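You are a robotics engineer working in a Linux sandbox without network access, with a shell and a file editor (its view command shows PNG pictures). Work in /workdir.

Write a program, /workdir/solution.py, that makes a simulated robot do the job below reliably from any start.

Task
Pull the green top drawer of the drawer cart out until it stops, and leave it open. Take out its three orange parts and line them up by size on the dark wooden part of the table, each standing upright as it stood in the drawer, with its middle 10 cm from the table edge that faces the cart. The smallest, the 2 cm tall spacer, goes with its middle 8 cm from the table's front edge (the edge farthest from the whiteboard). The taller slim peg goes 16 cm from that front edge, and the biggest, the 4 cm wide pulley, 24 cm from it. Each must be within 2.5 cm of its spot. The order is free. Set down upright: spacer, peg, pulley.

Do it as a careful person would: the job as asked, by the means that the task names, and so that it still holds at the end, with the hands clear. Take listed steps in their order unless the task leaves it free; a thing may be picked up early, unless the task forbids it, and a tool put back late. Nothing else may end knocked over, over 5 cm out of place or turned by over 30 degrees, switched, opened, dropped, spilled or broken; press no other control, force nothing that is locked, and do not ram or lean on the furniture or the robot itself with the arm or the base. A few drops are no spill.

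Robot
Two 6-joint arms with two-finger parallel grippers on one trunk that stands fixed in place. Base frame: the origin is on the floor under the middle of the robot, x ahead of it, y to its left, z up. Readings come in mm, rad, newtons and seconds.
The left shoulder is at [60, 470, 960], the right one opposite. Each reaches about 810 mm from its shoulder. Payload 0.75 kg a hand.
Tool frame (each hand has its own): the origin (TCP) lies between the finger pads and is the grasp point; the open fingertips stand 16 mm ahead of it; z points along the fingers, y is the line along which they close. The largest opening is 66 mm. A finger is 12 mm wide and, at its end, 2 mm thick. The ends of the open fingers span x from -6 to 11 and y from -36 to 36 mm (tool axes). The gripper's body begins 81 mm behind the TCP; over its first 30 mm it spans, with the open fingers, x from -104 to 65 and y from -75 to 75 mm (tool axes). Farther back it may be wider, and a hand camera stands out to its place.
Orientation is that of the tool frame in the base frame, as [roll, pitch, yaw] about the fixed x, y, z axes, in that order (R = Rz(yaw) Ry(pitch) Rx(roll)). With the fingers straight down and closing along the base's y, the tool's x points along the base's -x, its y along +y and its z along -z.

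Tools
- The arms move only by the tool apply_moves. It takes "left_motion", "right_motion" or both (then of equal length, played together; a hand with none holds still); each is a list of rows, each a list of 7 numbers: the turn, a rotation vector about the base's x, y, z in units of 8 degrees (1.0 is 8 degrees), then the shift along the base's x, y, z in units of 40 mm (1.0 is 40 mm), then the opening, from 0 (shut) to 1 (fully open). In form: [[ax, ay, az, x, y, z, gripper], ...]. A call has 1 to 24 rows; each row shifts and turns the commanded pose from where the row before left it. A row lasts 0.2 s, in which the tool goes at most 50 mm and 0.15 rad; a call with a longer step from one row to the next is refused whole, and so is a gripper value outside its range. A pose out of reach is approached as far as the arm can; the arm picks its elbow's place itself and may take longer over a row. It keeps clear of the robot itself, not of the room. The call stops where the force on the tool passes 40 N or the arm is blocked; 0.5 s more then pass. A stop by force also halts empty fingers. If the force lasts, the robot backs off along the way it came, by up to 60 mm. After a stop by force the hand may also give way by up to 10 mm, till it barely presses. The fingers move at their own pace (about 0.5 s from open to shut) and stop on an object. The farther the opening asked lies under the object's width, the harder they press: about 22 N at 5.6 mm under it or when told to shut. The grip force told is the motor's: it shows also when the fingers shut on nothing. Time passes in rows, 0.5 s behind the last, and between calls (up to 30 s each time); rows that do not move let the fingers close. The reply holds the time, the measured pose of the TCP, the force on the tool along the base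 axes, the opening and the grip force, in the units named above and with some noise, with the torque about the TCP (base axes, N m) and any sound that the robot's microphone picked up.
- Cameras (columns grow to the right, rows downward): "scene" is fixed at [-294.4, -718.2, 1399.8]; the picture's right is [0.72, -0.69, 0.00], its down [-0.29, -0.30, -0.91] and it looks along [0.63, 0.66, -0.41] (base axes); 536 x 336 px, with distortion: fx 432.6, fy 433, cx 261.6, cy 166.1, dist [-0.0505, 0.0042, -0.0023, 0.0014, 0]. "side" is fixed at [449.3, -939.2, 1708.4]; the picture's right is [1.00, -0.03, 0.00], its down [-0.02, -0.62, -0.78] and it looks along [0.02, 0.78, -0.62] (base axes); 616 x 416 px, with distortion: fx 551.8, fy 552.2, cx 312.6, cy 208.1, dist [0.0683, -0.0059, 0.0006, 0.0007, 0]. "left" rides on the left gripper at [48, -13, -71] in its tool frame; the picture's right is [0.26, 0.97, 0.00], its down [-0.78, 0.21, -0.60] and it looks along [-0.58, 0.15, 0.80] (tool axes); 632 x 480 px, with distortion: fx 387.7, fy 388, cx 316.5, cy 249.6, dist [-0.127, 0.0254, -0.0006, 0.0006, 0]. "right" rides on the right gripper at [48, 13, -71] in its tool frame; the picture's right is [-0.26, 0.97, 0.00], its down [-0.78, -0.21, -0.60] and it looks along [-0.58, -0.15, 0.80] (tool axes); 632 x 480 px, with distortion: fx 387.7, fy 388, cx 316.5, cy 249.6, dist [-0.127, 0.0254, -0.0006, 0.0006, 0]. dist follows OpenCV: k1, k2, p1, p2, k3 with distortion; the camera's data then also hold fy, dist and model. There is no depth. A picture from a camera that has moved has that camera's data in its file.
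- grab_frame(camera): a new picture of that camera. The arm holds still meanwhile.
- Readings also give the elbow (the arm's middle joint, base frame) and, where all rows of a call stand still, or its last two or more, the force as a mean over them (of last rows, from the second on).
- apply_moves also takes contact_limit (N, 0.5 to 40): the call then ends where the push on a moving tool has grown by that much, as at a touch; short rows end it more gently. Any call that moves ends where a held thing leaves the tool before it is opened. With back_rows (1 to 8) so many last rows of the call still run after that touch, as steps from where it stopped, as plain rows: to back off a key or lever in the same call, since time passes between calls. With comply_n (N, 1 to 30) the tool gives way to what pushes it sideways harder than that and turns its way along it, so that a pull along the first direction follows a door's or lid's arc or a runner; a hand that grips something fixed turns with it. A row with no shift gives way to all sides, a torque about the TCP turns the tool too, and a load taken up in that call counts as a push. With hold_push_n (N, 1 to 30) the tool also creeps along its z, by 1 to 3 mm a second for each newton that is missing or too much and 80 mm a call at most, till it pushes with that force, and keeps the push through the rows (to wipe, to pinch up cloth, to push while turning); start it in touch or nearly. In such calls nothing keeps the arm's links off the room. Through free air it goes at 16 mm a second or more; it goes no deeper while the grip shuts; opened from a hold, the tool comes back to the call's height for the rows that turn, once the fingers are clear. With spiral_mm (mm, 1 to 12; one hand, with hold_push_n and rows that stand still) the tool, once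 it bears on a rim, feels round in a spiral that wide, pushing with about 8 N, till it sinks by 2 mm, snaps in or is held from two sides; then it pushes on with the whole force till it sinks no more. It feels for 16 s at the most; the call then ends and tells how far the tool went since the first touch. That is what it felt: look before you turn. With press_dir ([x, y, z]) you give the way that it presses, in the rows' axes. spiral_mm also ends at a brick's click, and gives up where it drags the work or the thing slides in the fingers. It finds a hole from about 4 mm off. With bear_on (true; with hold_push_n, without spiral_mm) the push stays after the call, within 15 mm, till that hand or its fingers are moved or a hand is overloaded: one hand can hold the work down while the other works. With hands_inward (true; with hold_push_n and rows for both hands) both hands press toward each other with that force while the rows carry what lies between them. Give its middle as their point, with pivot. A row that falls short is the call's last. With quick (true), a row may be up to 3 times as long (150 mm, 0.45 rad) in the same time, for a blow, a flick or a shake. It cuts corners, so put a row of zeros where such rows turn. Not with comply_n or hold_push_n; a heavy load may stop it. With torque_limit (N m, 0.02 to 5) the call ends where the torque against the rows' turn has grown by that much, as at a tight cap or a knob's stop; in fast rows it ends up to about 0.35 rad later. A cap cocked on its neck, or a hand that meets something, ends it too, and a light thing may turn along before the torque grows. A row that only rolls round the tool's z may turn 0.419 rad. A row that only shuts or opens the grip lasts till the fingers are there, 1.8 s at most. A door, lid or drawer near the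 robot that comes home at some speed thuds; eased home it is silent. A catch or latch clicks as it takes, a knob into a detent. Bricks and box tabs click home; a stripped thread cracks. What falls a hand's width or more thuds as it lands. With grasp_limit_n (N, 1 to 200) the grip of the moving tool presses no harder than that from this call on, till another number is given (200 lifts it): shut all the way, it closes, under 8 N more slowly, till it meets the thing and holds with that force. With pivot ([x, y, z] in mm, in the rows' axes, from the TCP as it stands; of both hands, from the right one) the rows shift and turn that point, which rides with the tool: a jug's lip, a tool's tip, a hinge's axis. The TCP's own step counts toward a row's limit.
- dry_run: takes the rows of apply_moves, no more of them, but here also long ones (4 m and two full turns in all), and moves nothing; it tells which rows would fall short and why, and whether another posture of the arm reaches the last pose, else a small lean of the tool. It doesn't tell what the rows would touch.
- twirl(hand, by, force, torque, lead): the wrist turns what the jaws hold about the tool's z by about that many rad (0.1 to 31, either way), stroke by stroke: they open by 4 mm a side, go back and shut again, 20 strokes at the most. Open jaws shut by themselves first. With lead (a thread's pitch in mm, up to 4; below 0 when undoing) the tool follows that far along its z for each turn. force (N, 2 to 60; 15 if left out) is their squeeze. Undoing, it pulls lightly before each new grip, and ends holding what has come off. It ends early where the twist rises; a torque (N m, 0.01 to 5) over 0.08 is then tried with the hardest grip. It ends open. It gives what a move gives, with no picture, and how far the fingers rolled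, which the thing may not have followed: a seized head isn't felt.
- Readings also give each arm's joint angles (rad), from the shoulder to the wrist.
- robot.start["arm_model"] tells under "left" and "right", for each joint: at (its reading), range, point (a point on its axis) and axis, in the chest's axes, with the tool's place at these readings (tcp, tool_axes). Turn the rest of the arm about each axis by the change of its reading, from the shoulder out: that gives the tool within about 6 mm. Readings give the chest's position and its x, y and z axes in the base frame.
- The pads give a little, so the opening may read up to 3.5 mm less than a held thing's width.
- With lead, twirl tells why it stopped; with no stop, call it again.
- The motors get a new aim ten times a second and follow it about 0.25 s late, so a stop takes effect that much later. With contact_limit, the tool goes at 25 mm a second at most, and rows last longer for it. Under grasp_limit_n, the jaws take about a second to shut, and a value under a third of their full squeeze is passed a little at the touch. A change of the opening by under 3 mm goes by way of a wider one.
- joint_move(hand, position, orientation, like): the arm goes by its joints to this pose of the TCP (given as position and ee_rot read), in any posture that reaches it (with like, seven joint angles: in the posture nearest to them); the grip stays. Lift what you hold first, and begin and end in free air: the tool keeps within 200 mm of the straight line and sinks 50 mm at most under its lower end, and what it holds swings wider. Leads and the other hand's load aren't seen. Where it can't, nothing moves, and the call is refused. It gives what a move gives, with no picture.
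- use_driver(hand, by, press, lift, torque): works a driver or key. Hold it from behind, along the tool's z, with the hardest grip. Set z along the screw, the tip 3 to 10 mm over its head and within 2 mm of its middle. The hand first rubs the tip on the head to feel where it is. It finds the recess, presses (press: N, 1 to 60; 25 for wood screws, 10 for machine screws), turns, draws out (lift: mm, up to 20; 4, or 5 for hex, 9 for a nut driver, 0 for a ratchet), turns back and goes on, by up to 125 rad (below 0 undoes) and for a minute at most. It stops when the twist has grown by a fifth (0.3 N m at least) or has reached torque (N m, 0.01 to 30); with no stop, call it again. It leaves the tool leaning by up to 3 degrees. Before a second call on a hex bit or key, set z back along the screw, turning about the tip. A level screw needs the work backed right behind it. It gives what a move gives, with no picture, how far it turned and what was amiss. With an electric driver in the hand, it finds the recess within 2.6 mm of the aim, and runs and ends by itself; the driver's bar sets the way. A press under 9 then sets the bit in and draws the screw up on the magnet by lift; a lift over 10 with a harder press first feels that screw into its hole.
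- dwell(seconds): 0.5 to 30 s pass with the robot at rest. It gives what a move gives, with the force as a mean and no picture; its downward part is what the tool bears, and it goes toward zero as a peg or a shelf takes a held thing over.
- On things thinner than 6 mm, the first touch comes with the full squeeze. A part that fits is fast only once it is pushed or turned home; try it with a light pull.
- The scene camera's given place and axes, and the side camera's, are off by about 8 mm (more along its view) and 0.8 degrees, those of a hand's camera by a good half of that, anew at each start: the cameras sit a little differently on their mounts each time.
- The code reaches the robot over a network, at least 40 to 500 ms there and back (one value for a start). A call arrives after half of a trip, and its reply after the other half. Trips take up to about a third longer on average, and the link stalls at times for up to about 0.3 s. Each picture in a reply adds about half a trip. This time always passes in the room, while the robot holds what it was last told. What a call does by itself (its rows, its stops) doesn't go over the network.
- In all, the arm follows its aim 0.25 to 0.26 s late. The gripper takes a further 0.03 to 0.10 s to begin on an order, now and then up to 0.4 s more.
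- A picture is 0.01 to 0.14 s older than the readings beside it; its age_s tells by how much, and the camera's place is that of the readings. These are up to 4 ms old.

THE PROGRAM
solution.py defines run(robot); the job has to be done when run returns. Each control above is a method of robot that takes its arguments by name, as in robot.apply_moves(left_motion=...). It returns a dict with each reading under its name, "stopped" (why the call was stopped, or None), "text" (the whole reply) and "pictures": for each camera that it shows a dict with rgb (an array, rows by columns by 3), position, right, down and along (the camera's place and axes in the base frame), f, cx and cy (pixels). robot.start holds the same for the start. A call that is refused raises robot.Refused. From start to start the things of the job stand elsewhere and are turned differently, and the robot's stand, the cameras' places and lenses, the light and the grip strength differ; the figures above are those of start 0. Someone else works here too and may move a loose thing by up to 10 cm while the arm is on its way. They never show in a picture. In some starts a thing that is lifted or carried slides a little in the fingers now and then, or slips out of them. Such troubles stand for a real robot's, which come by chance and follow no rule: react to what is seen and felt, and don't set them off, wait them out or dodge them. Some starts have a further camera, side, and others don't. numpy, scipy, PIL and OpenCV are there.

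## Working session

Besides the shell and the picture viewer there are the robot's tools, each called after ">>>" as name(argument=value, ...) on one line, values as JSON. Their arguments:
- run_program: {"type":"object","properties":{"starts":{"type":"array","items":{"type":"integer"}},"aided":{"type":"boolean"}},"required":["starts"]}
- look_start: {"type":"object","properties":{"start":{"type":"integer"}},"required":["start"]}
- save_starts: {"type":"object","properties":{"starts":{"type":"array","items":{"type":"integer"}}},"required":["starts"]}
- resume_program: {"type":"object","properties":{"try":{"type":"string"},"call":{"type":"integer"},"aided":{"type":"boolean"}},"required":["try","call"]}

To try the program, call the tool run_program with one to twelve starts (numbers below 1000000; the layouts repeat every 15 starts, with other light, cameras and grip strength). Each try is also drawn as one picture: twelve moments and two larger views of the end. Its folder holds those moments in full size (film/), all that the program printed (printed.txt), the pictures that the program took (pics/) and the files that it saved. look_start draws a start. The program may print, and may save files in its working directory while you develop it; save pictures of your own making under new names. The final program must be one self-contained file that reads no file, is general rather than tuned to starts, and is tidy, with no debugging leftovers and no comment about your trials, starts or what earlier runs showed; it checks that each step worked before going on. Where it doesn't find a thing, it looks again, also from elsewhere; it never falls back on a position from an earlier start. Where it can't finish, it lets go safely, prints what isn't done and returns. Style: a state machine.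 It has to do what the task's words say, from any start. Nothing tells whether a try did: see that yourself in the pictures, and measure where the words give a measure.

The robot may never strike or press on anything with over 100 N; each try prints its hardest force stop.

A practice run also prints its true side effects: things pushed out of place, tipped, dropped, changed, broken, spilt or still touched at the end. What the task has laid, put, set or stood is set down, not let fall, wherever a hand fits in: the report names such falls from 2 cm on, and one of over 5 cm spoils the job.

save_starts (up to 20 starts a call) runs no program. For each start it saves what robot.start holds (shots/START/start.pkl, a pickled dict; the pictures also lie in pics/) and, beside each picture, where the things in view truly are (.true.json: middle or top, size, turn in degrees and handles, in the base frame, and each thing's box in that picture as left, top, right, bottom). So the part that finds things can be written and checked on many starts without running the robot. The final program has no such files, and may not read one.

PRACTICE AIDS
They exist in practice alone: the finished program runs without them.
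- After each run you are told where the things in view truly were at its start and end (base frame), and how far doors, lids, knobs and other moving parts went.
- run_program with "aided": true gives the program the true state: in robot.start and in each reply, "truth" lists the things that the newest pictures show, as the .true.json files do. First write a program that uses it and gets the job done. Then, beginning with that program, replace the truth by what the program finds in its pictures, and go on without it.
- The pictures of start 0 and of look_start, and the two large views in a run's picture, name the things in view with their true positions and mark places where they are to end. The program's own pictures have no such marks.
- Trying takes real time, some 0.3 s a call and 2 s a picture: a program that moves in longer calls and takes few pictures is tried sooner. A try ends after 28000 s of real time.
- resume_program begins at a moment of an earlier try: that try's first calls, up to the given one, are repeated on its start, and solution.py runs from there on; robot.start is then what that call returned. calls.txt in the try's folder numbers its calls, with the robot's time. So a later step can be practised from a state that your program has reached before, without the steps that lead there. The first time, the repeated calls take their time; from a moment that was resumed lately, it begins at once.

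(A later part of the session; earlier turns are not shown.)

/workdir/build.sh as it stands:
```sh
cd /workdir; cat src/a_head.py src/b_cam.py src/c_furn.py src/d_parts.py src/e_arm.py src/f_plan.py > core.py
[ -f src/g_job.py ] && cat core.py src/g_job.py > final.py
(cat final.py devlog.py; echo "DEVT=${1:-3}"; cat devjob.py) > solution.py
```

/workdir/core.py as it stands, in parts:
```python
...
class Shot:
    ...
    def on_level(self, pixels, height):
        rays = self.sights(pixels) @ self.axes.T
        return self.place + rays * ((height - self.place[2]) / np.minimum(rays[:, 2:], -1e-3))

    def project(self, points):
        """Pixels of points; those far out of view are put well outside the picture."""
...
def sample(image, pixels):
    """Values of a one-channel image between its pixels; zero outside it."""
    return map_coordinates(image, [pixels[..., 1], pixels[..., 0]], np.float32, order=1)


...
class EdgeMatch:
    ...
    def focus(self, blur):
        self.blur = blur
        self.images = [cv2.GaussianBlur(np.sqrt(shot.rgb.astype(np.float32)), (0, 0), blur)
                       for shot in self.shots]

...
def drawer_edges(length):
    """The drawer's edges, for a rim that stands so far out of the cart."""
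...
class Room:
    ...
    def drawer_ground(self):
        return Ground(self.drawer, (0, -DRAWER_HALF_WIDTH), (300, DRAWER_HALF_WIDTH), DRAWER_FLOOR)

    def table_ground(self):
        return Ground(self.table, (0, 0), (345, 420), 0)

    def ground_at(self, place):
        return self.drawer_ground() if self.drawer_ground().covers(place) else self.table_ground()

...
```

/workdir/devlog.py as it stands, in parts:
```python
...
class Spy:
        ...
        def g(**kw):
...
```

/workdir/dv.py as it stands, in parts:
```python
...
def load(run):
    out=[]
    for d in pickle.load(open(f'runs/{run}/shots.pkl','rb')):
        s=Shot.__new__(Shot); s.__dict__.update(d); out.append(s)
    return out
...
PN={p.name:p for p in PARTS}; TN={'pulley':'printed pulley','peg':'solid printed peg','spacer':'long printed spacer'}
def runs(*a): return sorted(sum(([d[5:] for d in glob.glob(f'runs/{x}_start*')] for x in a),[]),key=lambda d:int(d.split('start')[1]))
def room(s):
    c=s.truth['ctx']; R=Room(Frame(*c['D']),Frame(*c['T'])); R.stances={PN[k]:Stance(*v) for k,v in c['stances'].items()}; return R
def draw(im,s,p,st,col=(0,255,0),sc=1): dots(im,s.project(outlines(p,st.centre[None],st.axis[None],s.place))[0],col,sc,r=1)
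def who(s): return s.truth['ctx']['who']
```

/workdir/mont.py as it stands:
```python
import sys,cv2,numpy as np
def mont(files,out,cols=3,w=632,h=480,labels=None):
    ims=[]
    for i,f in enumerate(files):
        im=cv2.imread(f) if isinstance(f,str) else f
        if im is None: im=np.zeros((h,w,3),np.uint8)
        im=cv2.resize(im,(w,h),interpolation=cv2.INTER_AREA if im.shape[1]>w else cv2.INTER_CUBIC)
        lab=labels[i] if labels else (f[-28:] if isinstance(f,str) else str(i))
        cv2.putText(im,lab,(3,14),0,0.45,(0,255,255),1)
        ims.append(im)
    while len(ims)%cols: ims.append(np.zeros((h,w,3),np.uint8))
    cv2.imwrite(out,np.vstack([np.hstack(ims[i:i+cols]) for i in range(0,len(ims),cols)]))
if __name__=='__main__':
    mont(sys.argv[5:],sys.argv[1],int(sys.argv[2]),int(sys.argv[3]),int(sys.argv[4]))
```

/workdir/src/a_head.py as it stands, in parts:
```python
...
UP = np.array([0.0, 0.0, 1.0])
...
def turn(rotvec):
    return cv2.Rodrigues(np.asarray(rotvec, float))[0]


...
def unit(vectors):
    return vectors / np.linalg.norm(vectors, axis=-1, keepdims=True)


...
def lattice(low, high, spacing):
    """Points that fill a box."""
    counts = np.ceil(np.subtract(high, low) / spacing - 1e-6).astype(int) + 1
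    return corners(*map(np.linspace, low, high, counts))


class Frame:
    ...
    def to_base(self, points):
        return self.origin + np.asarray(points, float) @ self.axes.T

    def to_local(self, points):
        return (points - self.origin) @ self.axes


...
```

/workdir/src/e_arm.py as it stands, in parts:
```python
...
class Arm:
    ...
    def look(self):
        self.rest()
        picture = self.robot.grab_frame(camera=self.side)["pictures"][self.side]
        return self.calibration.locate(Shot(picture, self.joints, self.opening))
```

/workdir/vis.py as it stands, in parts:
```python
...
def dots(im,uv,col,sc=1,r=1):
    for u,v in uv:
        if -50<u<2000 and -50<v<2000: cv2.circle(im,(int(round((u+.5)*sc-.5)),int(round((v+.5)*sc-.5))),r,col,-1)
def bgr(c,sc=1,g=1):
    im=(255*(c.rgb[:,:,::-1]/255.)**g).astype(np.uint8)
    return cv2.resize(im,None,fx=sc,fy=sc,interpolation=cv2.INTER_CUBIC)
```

View /workdir/v/a.png

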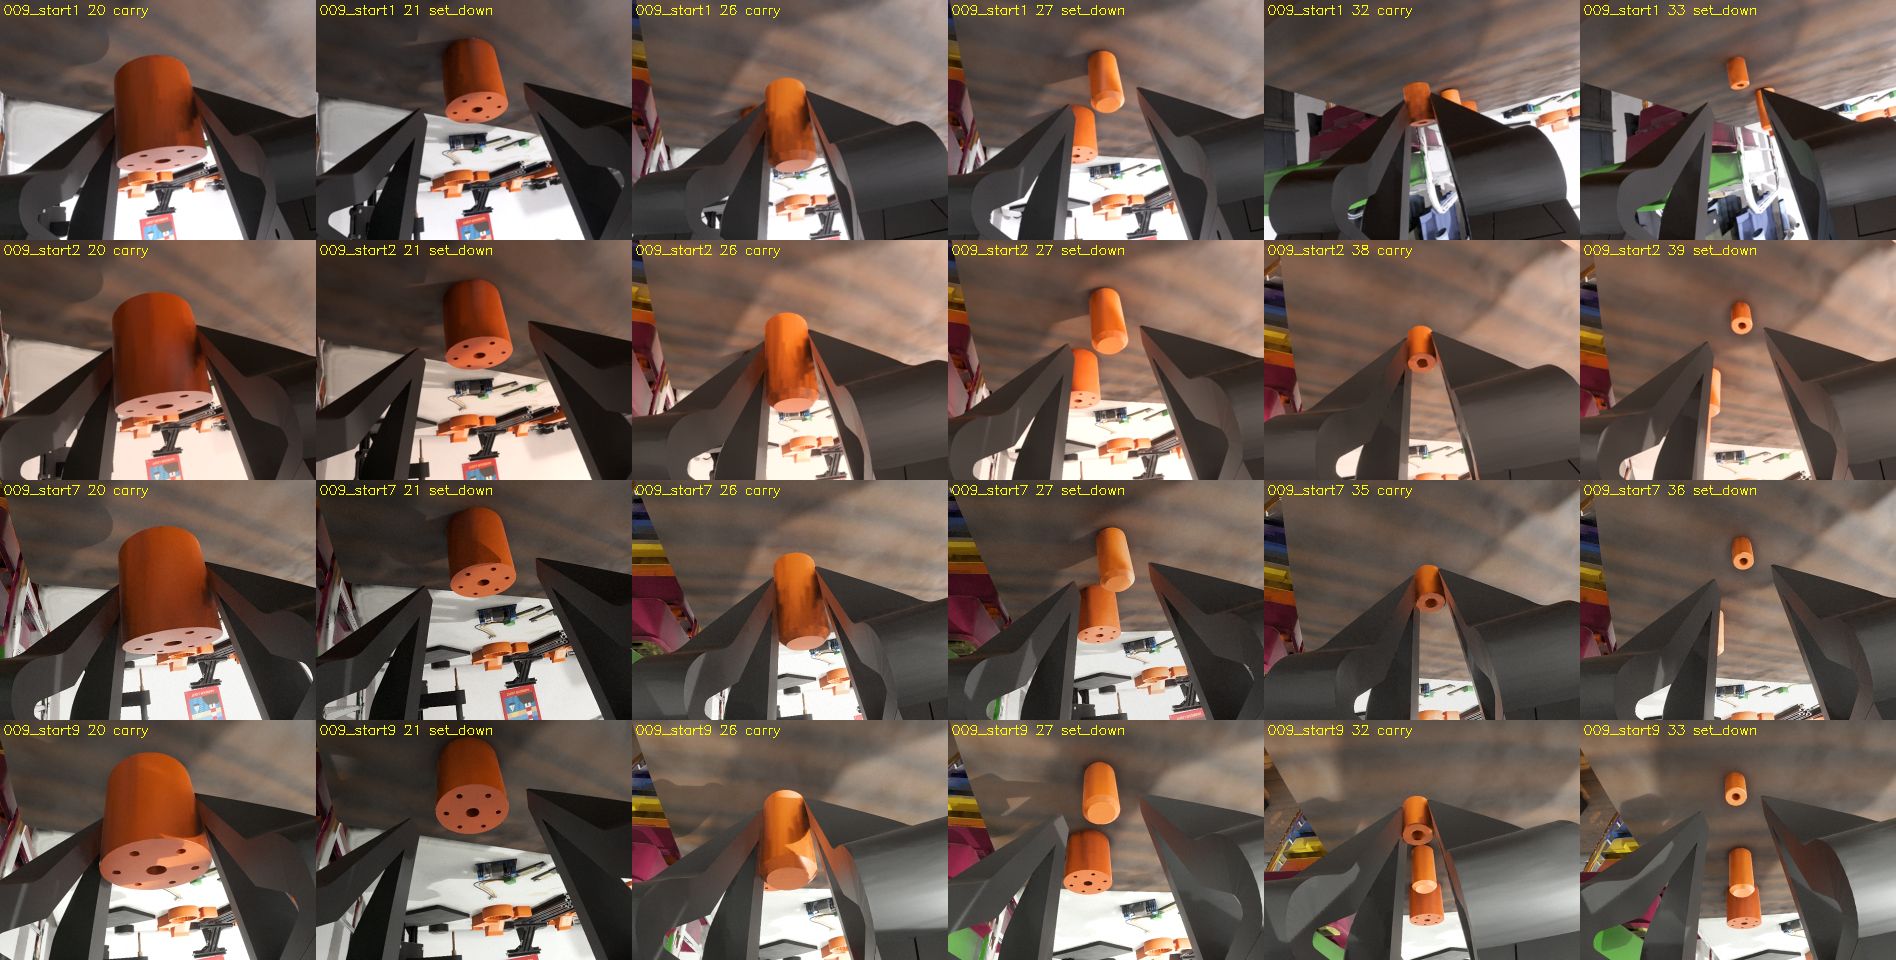

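```bash
cd /workdir && cat > src/d_parts.py <<'E'
# ---------------------------------------------------------------------------- parts

# Each part is a cylinder with a bevel round its top; its spot is in the table's frame.
Part = namedtuple("Part", "name radius height bevel spot")
PARTS = (Part("pulley", 21.0, 45.0, 0.0, (240.0, 100.0)),
         Part("peg", 11.0, 45.0, 3.0, (160.0, 100.0)),
         Part("spacer", 6.75, 20.0, 0.0, (80.0, 100.0)))


class Stance(namedtuple("Stance", "centre axis")):
    """Where a part's middle is and which way its top points."""

    @property
    def standing(self):
        return self.axis[2] > 0.7

    def to_tool(self, tcp, tool):
        return Stance((self.centre - tcp) @ tool, self.axis @ tool)

    def from_tool(self, tcp, tool):
        return Stance(tcp + self.centre @ tool.T, self.axis @ tool.T)


def part_edges(part, stances, eye):
    """What an eye sees of a part in each stance: the closed outline, and the near edge of the near end."""
    centres, axes = (np.reshape(each, (-1, 1, 3)) for each in stances)
    along = ((eye - centres) * axes).sum(2, keepdims=True)
    toward = eye - centres - along * axes + 1e-6
    graze = np.arccos(np.minimum(part.radius / np.linalg.norm(toward, axis=2, keepdims=True), 1))
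    front, flank = unit(toward), np.cross(axes, unit(toward))

    def arc(end, far):
        angles = graze + (2 * np.pi * far - 2 * graze) * np.linspace(0, 1, 15)[:, None]
        spokes = np.cos(angles) * front + np.sin(angles) * flank
        edge = centres + end * part.height / 2 * axes + part.radius * spokes
        bevel_seen = ((eye - edge) * (spokes + axes)).sum(2, keepdims=True) > 0
        return edge - part.bevel * (end > 0) * np.where(bevel_seen == far, axes, spokes)

    top, foot = arc(1, along > part.height / 2), arc(-1, along < -part.height / 2)[:, ::-1]
    outline = np.concatenate([top, np.linspace(top[:, -1], foot[:, 0], 8, axis=1)[:, 1:-1],
                              foot, np.linspace(foot[:, -1], top[:, 0], 8, axis=1)[:, 1:]], axis=1)
    return outline, arc(np.sign(along), False)


class Ground:
    """A level rectangle on which parts rest, with walls up to the level of its frame."""

    def __init__(self, frame, low, high, level):
        self.frame, self.low, self.high = frame, np.array(low), np.array(high)
        self.floor = frame.to_base(lattice((*low, level), (*high, level), 3))

    def covers(self, points):
        flat = self.frame.to_local(points)[..., :2]
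        return ((flat > self.low) & (flat < self.high)).all(-1)

    def window(self, shot):
        """Mask of the shot's pixels that look on this ground."""
        rows, columns = shot.rgb.shape[:2]
        grid = np.stack(np.meshgrid(np.arange(1.5, columns, 4), np.arange(1.5, rows, 4)), -1)
        inside = self.covers(shot.on_level(grid, min(self.frame.origin[2], shot.place[2] - 1)))
        return cv2.resize(inside.reshape(grid.shape[:2]).astype(np.float32), (columns, rows))


class PartMatch(EdgeMatch):
    """Finds parts over a ground by laying their edges on one or more shots."""

    def __init__(self, shots, ground):
        super().__init__(shots)
        self.ground, self.orange = ground, []
        for shot, free in zip(shots, self.free):
            free *= ground.window(shot)
            red, green, blue = np.moveaxis(cv2.GaussianBlur(shot.rgb, (0, 0), 1).astype(np.float32), -1, 0)
            redness = (red - green) / (red + 12)
            usual = np.percentile(redness[free > 0.5], 40) if free.max() > 0.5 else 1.0
            self.orange.append(np.clip((redness - np.clip(usual + 0.1, 0, 0.3)) / 0.14, 0, 1) * (green > 0.9 * blue))

    def _across(self, index, curves, centres):
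        """For the pieces of curves in one shot: weight, sharpness, and the fall in orange to the outside."""
        shot, image, orange = self.shots[index], self.images[index], self.orange[index]
        pixels = shot.project(curves)
        middles, pieces = (pixels[:, 1:] + pixels[:, :-1]) / 2, np.diff(pixels, axis=1) + 1e-6
        outward = unit(pieces)[..., ::-1] * (1, -1)
        outward *= self.blur * np.sign((outward * (middles - shot.project(centres)[:, None])).sum(2, keepdims=True))
        inner, outer = (cv2.remap(image, (middles + side).astype(np.float32), None, cv2.INTER_LINEAR)
                        for side in (-outward, outward))
        step, lengths = np.linalg.norm(inner - outer, axis=2), np.linalg.norm(pieces, axis=2)
        return (sample(self.free[index], middles) * lengths / lengths.sum(1, keepdims=True), step / (step + 2),
                sample(orange, middles - 1.5 * outward) - sample(orange, middles + 1.5 * outward))

    def rate(self, part, stances):
        """For each stance: about 1 where the edges are sharp, with orange inside and none outside."""
        total, seen = 0.0, 0.0
        for index, shot in enumerate(self.shots):
            outline, near_edge = part_edges(part, stances, shot.place)
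            weights, sharpness, fall = self._across(index, outline, stances.centre)
            total, seen = total + (weights * (sharpness + fall / 2)).sum(1), seen + weights.sum(1)
            weights, sharpness, _ = self._across(index, near_edge, stances.centre)
            total = total + 0.25 * (weights * sharpness).sum(1)
        return total / np.maximum(seen + 0.05, 0.5 * len(self.shots))

    def settle(self, part, stance, shifts, turns):
        """The best stance near the given one, moved along the shifts and about the turns, and its rating."""
        moves = np.array([[*shift, 0, 0, 0] for shift in shifts] + [[0, 0, 0, *about] for about in turns])
        moves = np.array(list(itertools.product((0, -1, 1), repeat=len(moves)))) @ moves
        for blur, stride in ((4.0, 2.0), (2.0, 1.0), (2.0, 0.4)):
            self.focus(blur)
            for _ in range(8):
                swings = np.cross(moves[:, 3:], stance.axis) * 2 * stride / part.height
                trials = Stance(stance.centre + stride * moves[:, :3], unit(stance.axis + swings))
                ratings = self.rate(part, trials)
                stance = Stance(*(each[ratings.argmax()] for each in trials))
                if ratings.argmax() == 0:
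                    break
        return stance, ratings.max()

    def seek(self, part):
        """The best stance, standing or lying, anywhere on the ground, and its rating."""
        lying = [turn(angle * UP)[0] for angle in np.radians(np.arange(0, 180, 15))]
        smears = [cv2.blur(orange * free, (15, 15)) for orange, free in zip(self.orange, self.free)]
        results = [(None, 0.0)]
        for axes, height in (([UP], part.height / 2), (lying, part.radius)):
            centres = self.ground.floor + height * UP
            orange = sum(sample(smear, shot.project(centres)) for shot, smear in zip(self.shots, smears))
            centres = centres[orange > max(0.4 * orange.max(), 0.2)]
            if len(centres):
                ratings = np.array([self.rate(part, Stance(centres, axis)) for axis in axes])
                which, where = np.unravel_index(ratings.argmax(), ratings.shape)
                for axis, turns in [(UP, [])] if len(axes) == 1 else [(axes[which], [UP]), (-axes[which], [UP])]:
                    results.append(self.settle(part, Stance(centres[where], axis), np.eye(3), turns))
        return max(results, key=lambda result: result[1])

    def in_hand(self, part, held):
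        """A held part's stance in the tool frame: the one it had, unless another fits clearly better."""
        pose = self.shots[0].tool
        self.free[0][4:-4, 4:-4] = 1
        slides = lattice((-20, -1.2, -20), (20, 1.2, 20), (2, 0.1, 2))
        turned = Rotation.from_rotvec(slides * (0, 1, 0)).apply(held.axis)
        trials = Stance(held.centre + slides * (1, 0, 1), turned).from_tool(*pose)
        self.focus(5.0)
        ratings = self.rate(part, trials) - np.linalg.norm(slides / (200, 8, 200), axis=1)
        (level, plain), (tilted, better) = (
            self.settle(part, Stance(*(each[best] for each in trials)), pose[1].T[::2], turns)
            for best, turns in (((ratings - 9 * np.abs(slides[:, 1])).argmax(), []),
                                (ratings.argmax(), pose[1].T[1:2])))
        self.debug = level.to_tool(*pose), plain, tilted.to_tool(*pose), better
        return (tilted if better > plain + 0.07 else level).to_tool(*pose)

    def blank(self, part, stance):
        """Leave a known part's pixels out of all further ratings."""
        for shot, free in zip(self.shots, self.free):
            pixels = shot.project(part_edges(part, stance, shot.place)[0]).round().astype(np.int32)
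            if pixels.min() > -500:
                cv2.fillPoly(free, pixels, 0)
                cv2.polylines(free, pixels, True, 0, 11)


E
sh build.sh
sed -i 's/outlines(p,st.centre\[None\],st.axis\[None\],s.place))\[0\]/part_edges(p,st,s.place)[0])[0]/' dv.py
cat > th.py <<'E'
from dv import *
for r in runs(*sys.argv[1:]):
  o=r[9:]
  for i,s in enumerate(load(r)):
    c=s.truth['ctx']
    if c['who']=='carry':
        p=PN[c['part']]; h=Stance(*c['held']); M=PartMatch([s],room(s).table_ground()); M.in_hand(p,h); l,a,t,b=M.debug
        o+=f" | {p.name[:3]} {(l.centre-h.centre)[::2]} {a:.2f} t{np.degrees(np.cross(h.axis,t.axis))[1]:.0f} {b-a:+.2f}"
  print(o)
E
cat > ts.py <<'E'
from dv import *
import itertools
for r in runs(*sys.argv[1:]):
  o=r[9:]; S=load(r); true=[];false=[];marg=[];dz=[];look=[]
  for w,G in itertools.groupby(S,who):
    G=list(G); 
    if w.startswith('search'):
      for G in [G[i:i+3] for i in range(0,len(G),3)]:
        R=room(G[0]); g=R.table_ground() if w=='search_table' else R.drawer_ground(); M=PartMatch(G,g); res=[]
        f=M.settle; M.settle=lambda *a:(res.append(f(*a)),res[-1])[1]
        for p in PARTS:
            res.clear(); st,q=M.seek(p); t=G[-1].truth[TN[p.name]]['centre']
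            if (t[2]>780)==(w=='search_drawer'):
                true.append((round(q,2),w[7]+p.name[:3])); marg.append((round(res[0][1]-max(x[1] for x in res[1:]),2),w[7]+p.name[:3])); M.blank(p,st); dz.append(st.centre[2]-p.height/2-g.floor[0,2])
            else: false.append((round(q,2),w[7]+p.name[:3]))
    if w in('take','set_down'):
        s=G[0]; R=room(s if w=='take' else S[-1]); p=PN[s.truth['ctx']['part']]
        if p not in R.stances: continue
        st=R.stances[p]; M=PartMatch([s],R.ground_at(st.centre))
        for q,x in room(s).stances.items():
            if q is not p: M.blank(q,x)
        n,q=M.settle(p,st,np.eye(3)[:2],[]); look.append(f"{q:.2f}/{np.linalg.norm(n.centre-st.centre):.0f}")
  f=lambda x:f"{x[0]:.2f}{x[1]}"
  print(o,'true',f(min(true)),'false',f(max(false)),'margin',f(min(marg)),f'dz {min(dz):.1f} {max(dz):.1f}',*look)
E
(python3 th.py 008 009 > /tmp/a.txt &  python3 ts.py 008 009 > /tmp/b.txt; wait); cut -c1-200 /tmp/a.txt /tmp/b.txt
```

```text
0 | pul [-1.  2.] 0.96 t2 +0.02 | peg [-1.  -0.6] 0.89 t11 -0.10 | spa [-1.  2.] 0.92 t2 +0.01
1 | pul [-1.2  2.4] 0.84 t16 -0.09 | peg [-3.4  0.4] 0.90 t-1 +0.00 | spa [-0.8  5.6] 0.94 t0 -0.00
2 | pul [0.6 2.4] 0.84 t15 -0.09 | peg [-0.  0.] 0.86 t-1 +0.02 | spa [-0.6  1.2] 0.95 t2 +0.00
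3 | pul [-0.6  1.2] 0.89 t3 -0.01 | peg [ 2.  -4.4] 0.81 t-4 +0.07 | spa [-1.2  4.4] 0.95 t4 +0.01
4 | pul [0.  0.4] 0.99 t4 +0.07 | peg [ 4.4 -4.4] 0.72 t-3 +0.05 | spa [-0.  -0.6] 1.08 t0 +0.00
5 | pul [-0.   2.4] 0.84 t-5 -0.02 | peg [-0. -1.] 0.82 t-3 +0.03 | spa [0.4 0.6] 0.90 t2 +0.00
6 | pul [-0.4  1. ] 0.84 t14 -0.08 | peg [ 0.6 -3. ] 0.96 t-1 +0.02 | spa [ 0.6 -2.2] 1.02 t2 +0.00
7 | pul [ 0.6 -0.2] 0.84 t16 -0.04 | peg [-4.  3.] 0.82 t-2 +0.01 | spa [0. 1.] 0.91 t0 +0.00
8 | pul [0.  1.6] 0.86 t0 +0.00 | peg [-2.  -0.6] 0.89 t0 +0.00 | spa [-1.   1.4] 0.91 t-0 +0.00
9 | pul [0.4 2. ] 0.98 t-1 +0.05 | peg [-3.4  0.8] 0.78 t-2 +0.02 | spa [0.6 0.4] 0.94 t2 +0.01
10 | pul [-1.6  1.2] 0.99 t-1 +0.00 | peg [2. 3.] 0.69 t-4 +0.03 | spa [-1.6  1.2] 1.02 t2 +0.01
12 | pul [0.  1.6] 0.86 t2 +0.07 | spa [-0.8  1.6] 0.89 t-0 -0.00 | peg [-1.4 -1.6] 0.90 t-1 +0.00
0 true 1.06tpeg false 0.64dpeg margin 0.22dspa dz -2.6 1.2 1.11/2 1.07/1 0.98/1 0.84/1 1.14/1
1 true 1.13tpeg false 0.80dpeg margin 0.17dspa dz -1.0 2.0 1.20/1 1.17/0 1.19/3 0.95/3 1.13/6 1.06/1
2 true 1.08tpeg false 0.57dpeg margin 0.21dspa dz -1.4 2.6 1.18/1 1.05/1 1.14/1 0.89/1 1.07/1
3 true 1.11tpeg false 0.78dpeg margin 0.28dspa dz -0.6 2.0 1.14/2 1.19/1 1.15/3 0.95/1 1.17/4 1.18/1
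4 true 1.09tpeg false 0.62dpul margin 0.17dspa dz -1.4 1.4 1.18/3 1.08/0 1.22/3 0.92/2 1.02/2 1.08/0
5 true 1.11tpeg false 0.69dpeg margin 0.29dspa dz -2.8 1.4 1.15/2 1.14/0 1.23/2 0.96/3 1.24/1 1.17/0
6 true 1.12tpeg false 0.68dpeg margin 0.32dspa dz -1.4 2.0 1.19/2 1.17/0 1.20/3 0.92/2 1.14/1 1.09/0
7 true 1.01dpeg false 0.69dpeg margin 0.28dspa dz -0.6 2.4 1.07/0 1.19/1 1.12/1 0.89/1 1.18/1 1.14/0
8 true 1.04dpeg false 0.64dpeg margin 0.23dspa dz -2.2 1.8 1.11/1 1.14/1 0.93/1 0.89/1 1.22/2 1.23/0
9 true 1.17tpeg false 0.80dpeg margin 0.22dspa dz -1.4 2.0 1.10/1 1.10/0 1.10/1 1.10/2 1.26/0 1.12/0
10 true 1.07tpeg false 0.66dpul margin 0.26tspa dz -2.6 0.6 1.11/0 0.95/0 1.15/4 0.86/2 1.23/0 1.08/0
12 true 1.14tpeg false 0.70dpul margin 0.20dspa dz -3.4 3.0 1.20/1 1.18/0 1.11/2 1.20/0 1.14/4
```

```bash
cd /workdir && cat > t10.py <<'E'
from dv import *
ims=[]
for n in (1,3,12,10,5,6):
    S=load(f'009_start{n}')
    s=[s for s in S if who(s)=='take' and s.truth['ctx']['part']==('peg' if n==10 else 'spacer')][0]; R=room(s); p=PN[s.truth['ctx']['part']]; st=R.stances[p]
    M=PartMatch([s],R.ground_at(st.centre)); a,q=M.settle(p,st,np.eye(3)[:2],[]); b,q2=M.settle(p,st,np.eye(3),[])
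    v=unit(st.centre-s.place); e1=unit(np.cross(v,UP)); c,q3=M.settle(p,st,[e1,np.cross(e1,v)],[])
    print(n,'xy',a.centre-st.centre,round(q,2),'xyz',b.centre-st.centre,round(q2,2),'perp',c.centre-st.centre,round(q3,2),'view',v,'local',R.drawer.to_local(st.centre),np.array(s.truth[TN[p.name]]['centre'])-s.truth['green cart drawer']['centre']+[159,0,-52])
    im=bgr(s,2,.8); draw(im,s,p,st,(255,0,0),2); draw(im,s,p,a,(255,255,255),2); dots(im,s.project(R.drawer.to_base(drawer_edges(250).reshape(-1,3))),(0,0,255),2); ims.append(im[0:600,250:1050])
mont(ims[:3],'v/a.png',3,600,450)
E
python3 t10.py
```

```text
1 xy [ 2.6 -5.   0. ] 1.13 xyz [ 1.8 -3.8 -0.6] 1.12 perp [-0.1 -1.5 -2.1] 1.08 view [-0.6  0.7 -0.4] local [ 33.   98.5 -52.8] [ 33.  99. -55.]
3 xy [ 1.6 -4.   0. ] 1.17 xyz [ 2.4 -4.8  0.8] 1.18 perp [-0.1 -1.5 -1.7] 1.15 view [-0.5  0.7 -0.5] local [ 37.   87.1 -54.6] [ 39.  87. -55.]
12 xy [-0.6 -1.6  0. ] 1.11 xyz [-1.  -3.8  2.4] 1.13 perp [-0.5 -1.2 -1. ] 1.09 view [ 0.1  0.6 -0.8] local [ 57.7 101.7 -53.6] [ 58. 102. -55.]
10 xy [-1.  -3.4  0. ] 1.15 xyz [-1.  -2.8  0.6] 1.16 perp [-0.8 -1.1  1.6] 1.16 view [-0.1 -0.8 -0.6] local [ 106.6 -108.7  -45.1] [ 107. -109.  -43.]
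5 xy [ 1.4 -0.4  0. ] 1.24 xyz [ 2.8 -2.2  2.6] 1.27 perp [ 0.7  0.  -0.4] 1.22 view [-0.4  0.5 -0.7] local [ 52.6  73.2 -56. ] [ 54.  73. -55.]
6 xy [-0.6  0.8  0. ] 1.14 xyz [-1.  -1.8  4.2] 1.25 perp [-0.4  0.8  0.4] 1.15 view [ 0.1  0.5 -0.8] local [ 74.   77.6 -57.4] [ 75.  77. -55.]
```

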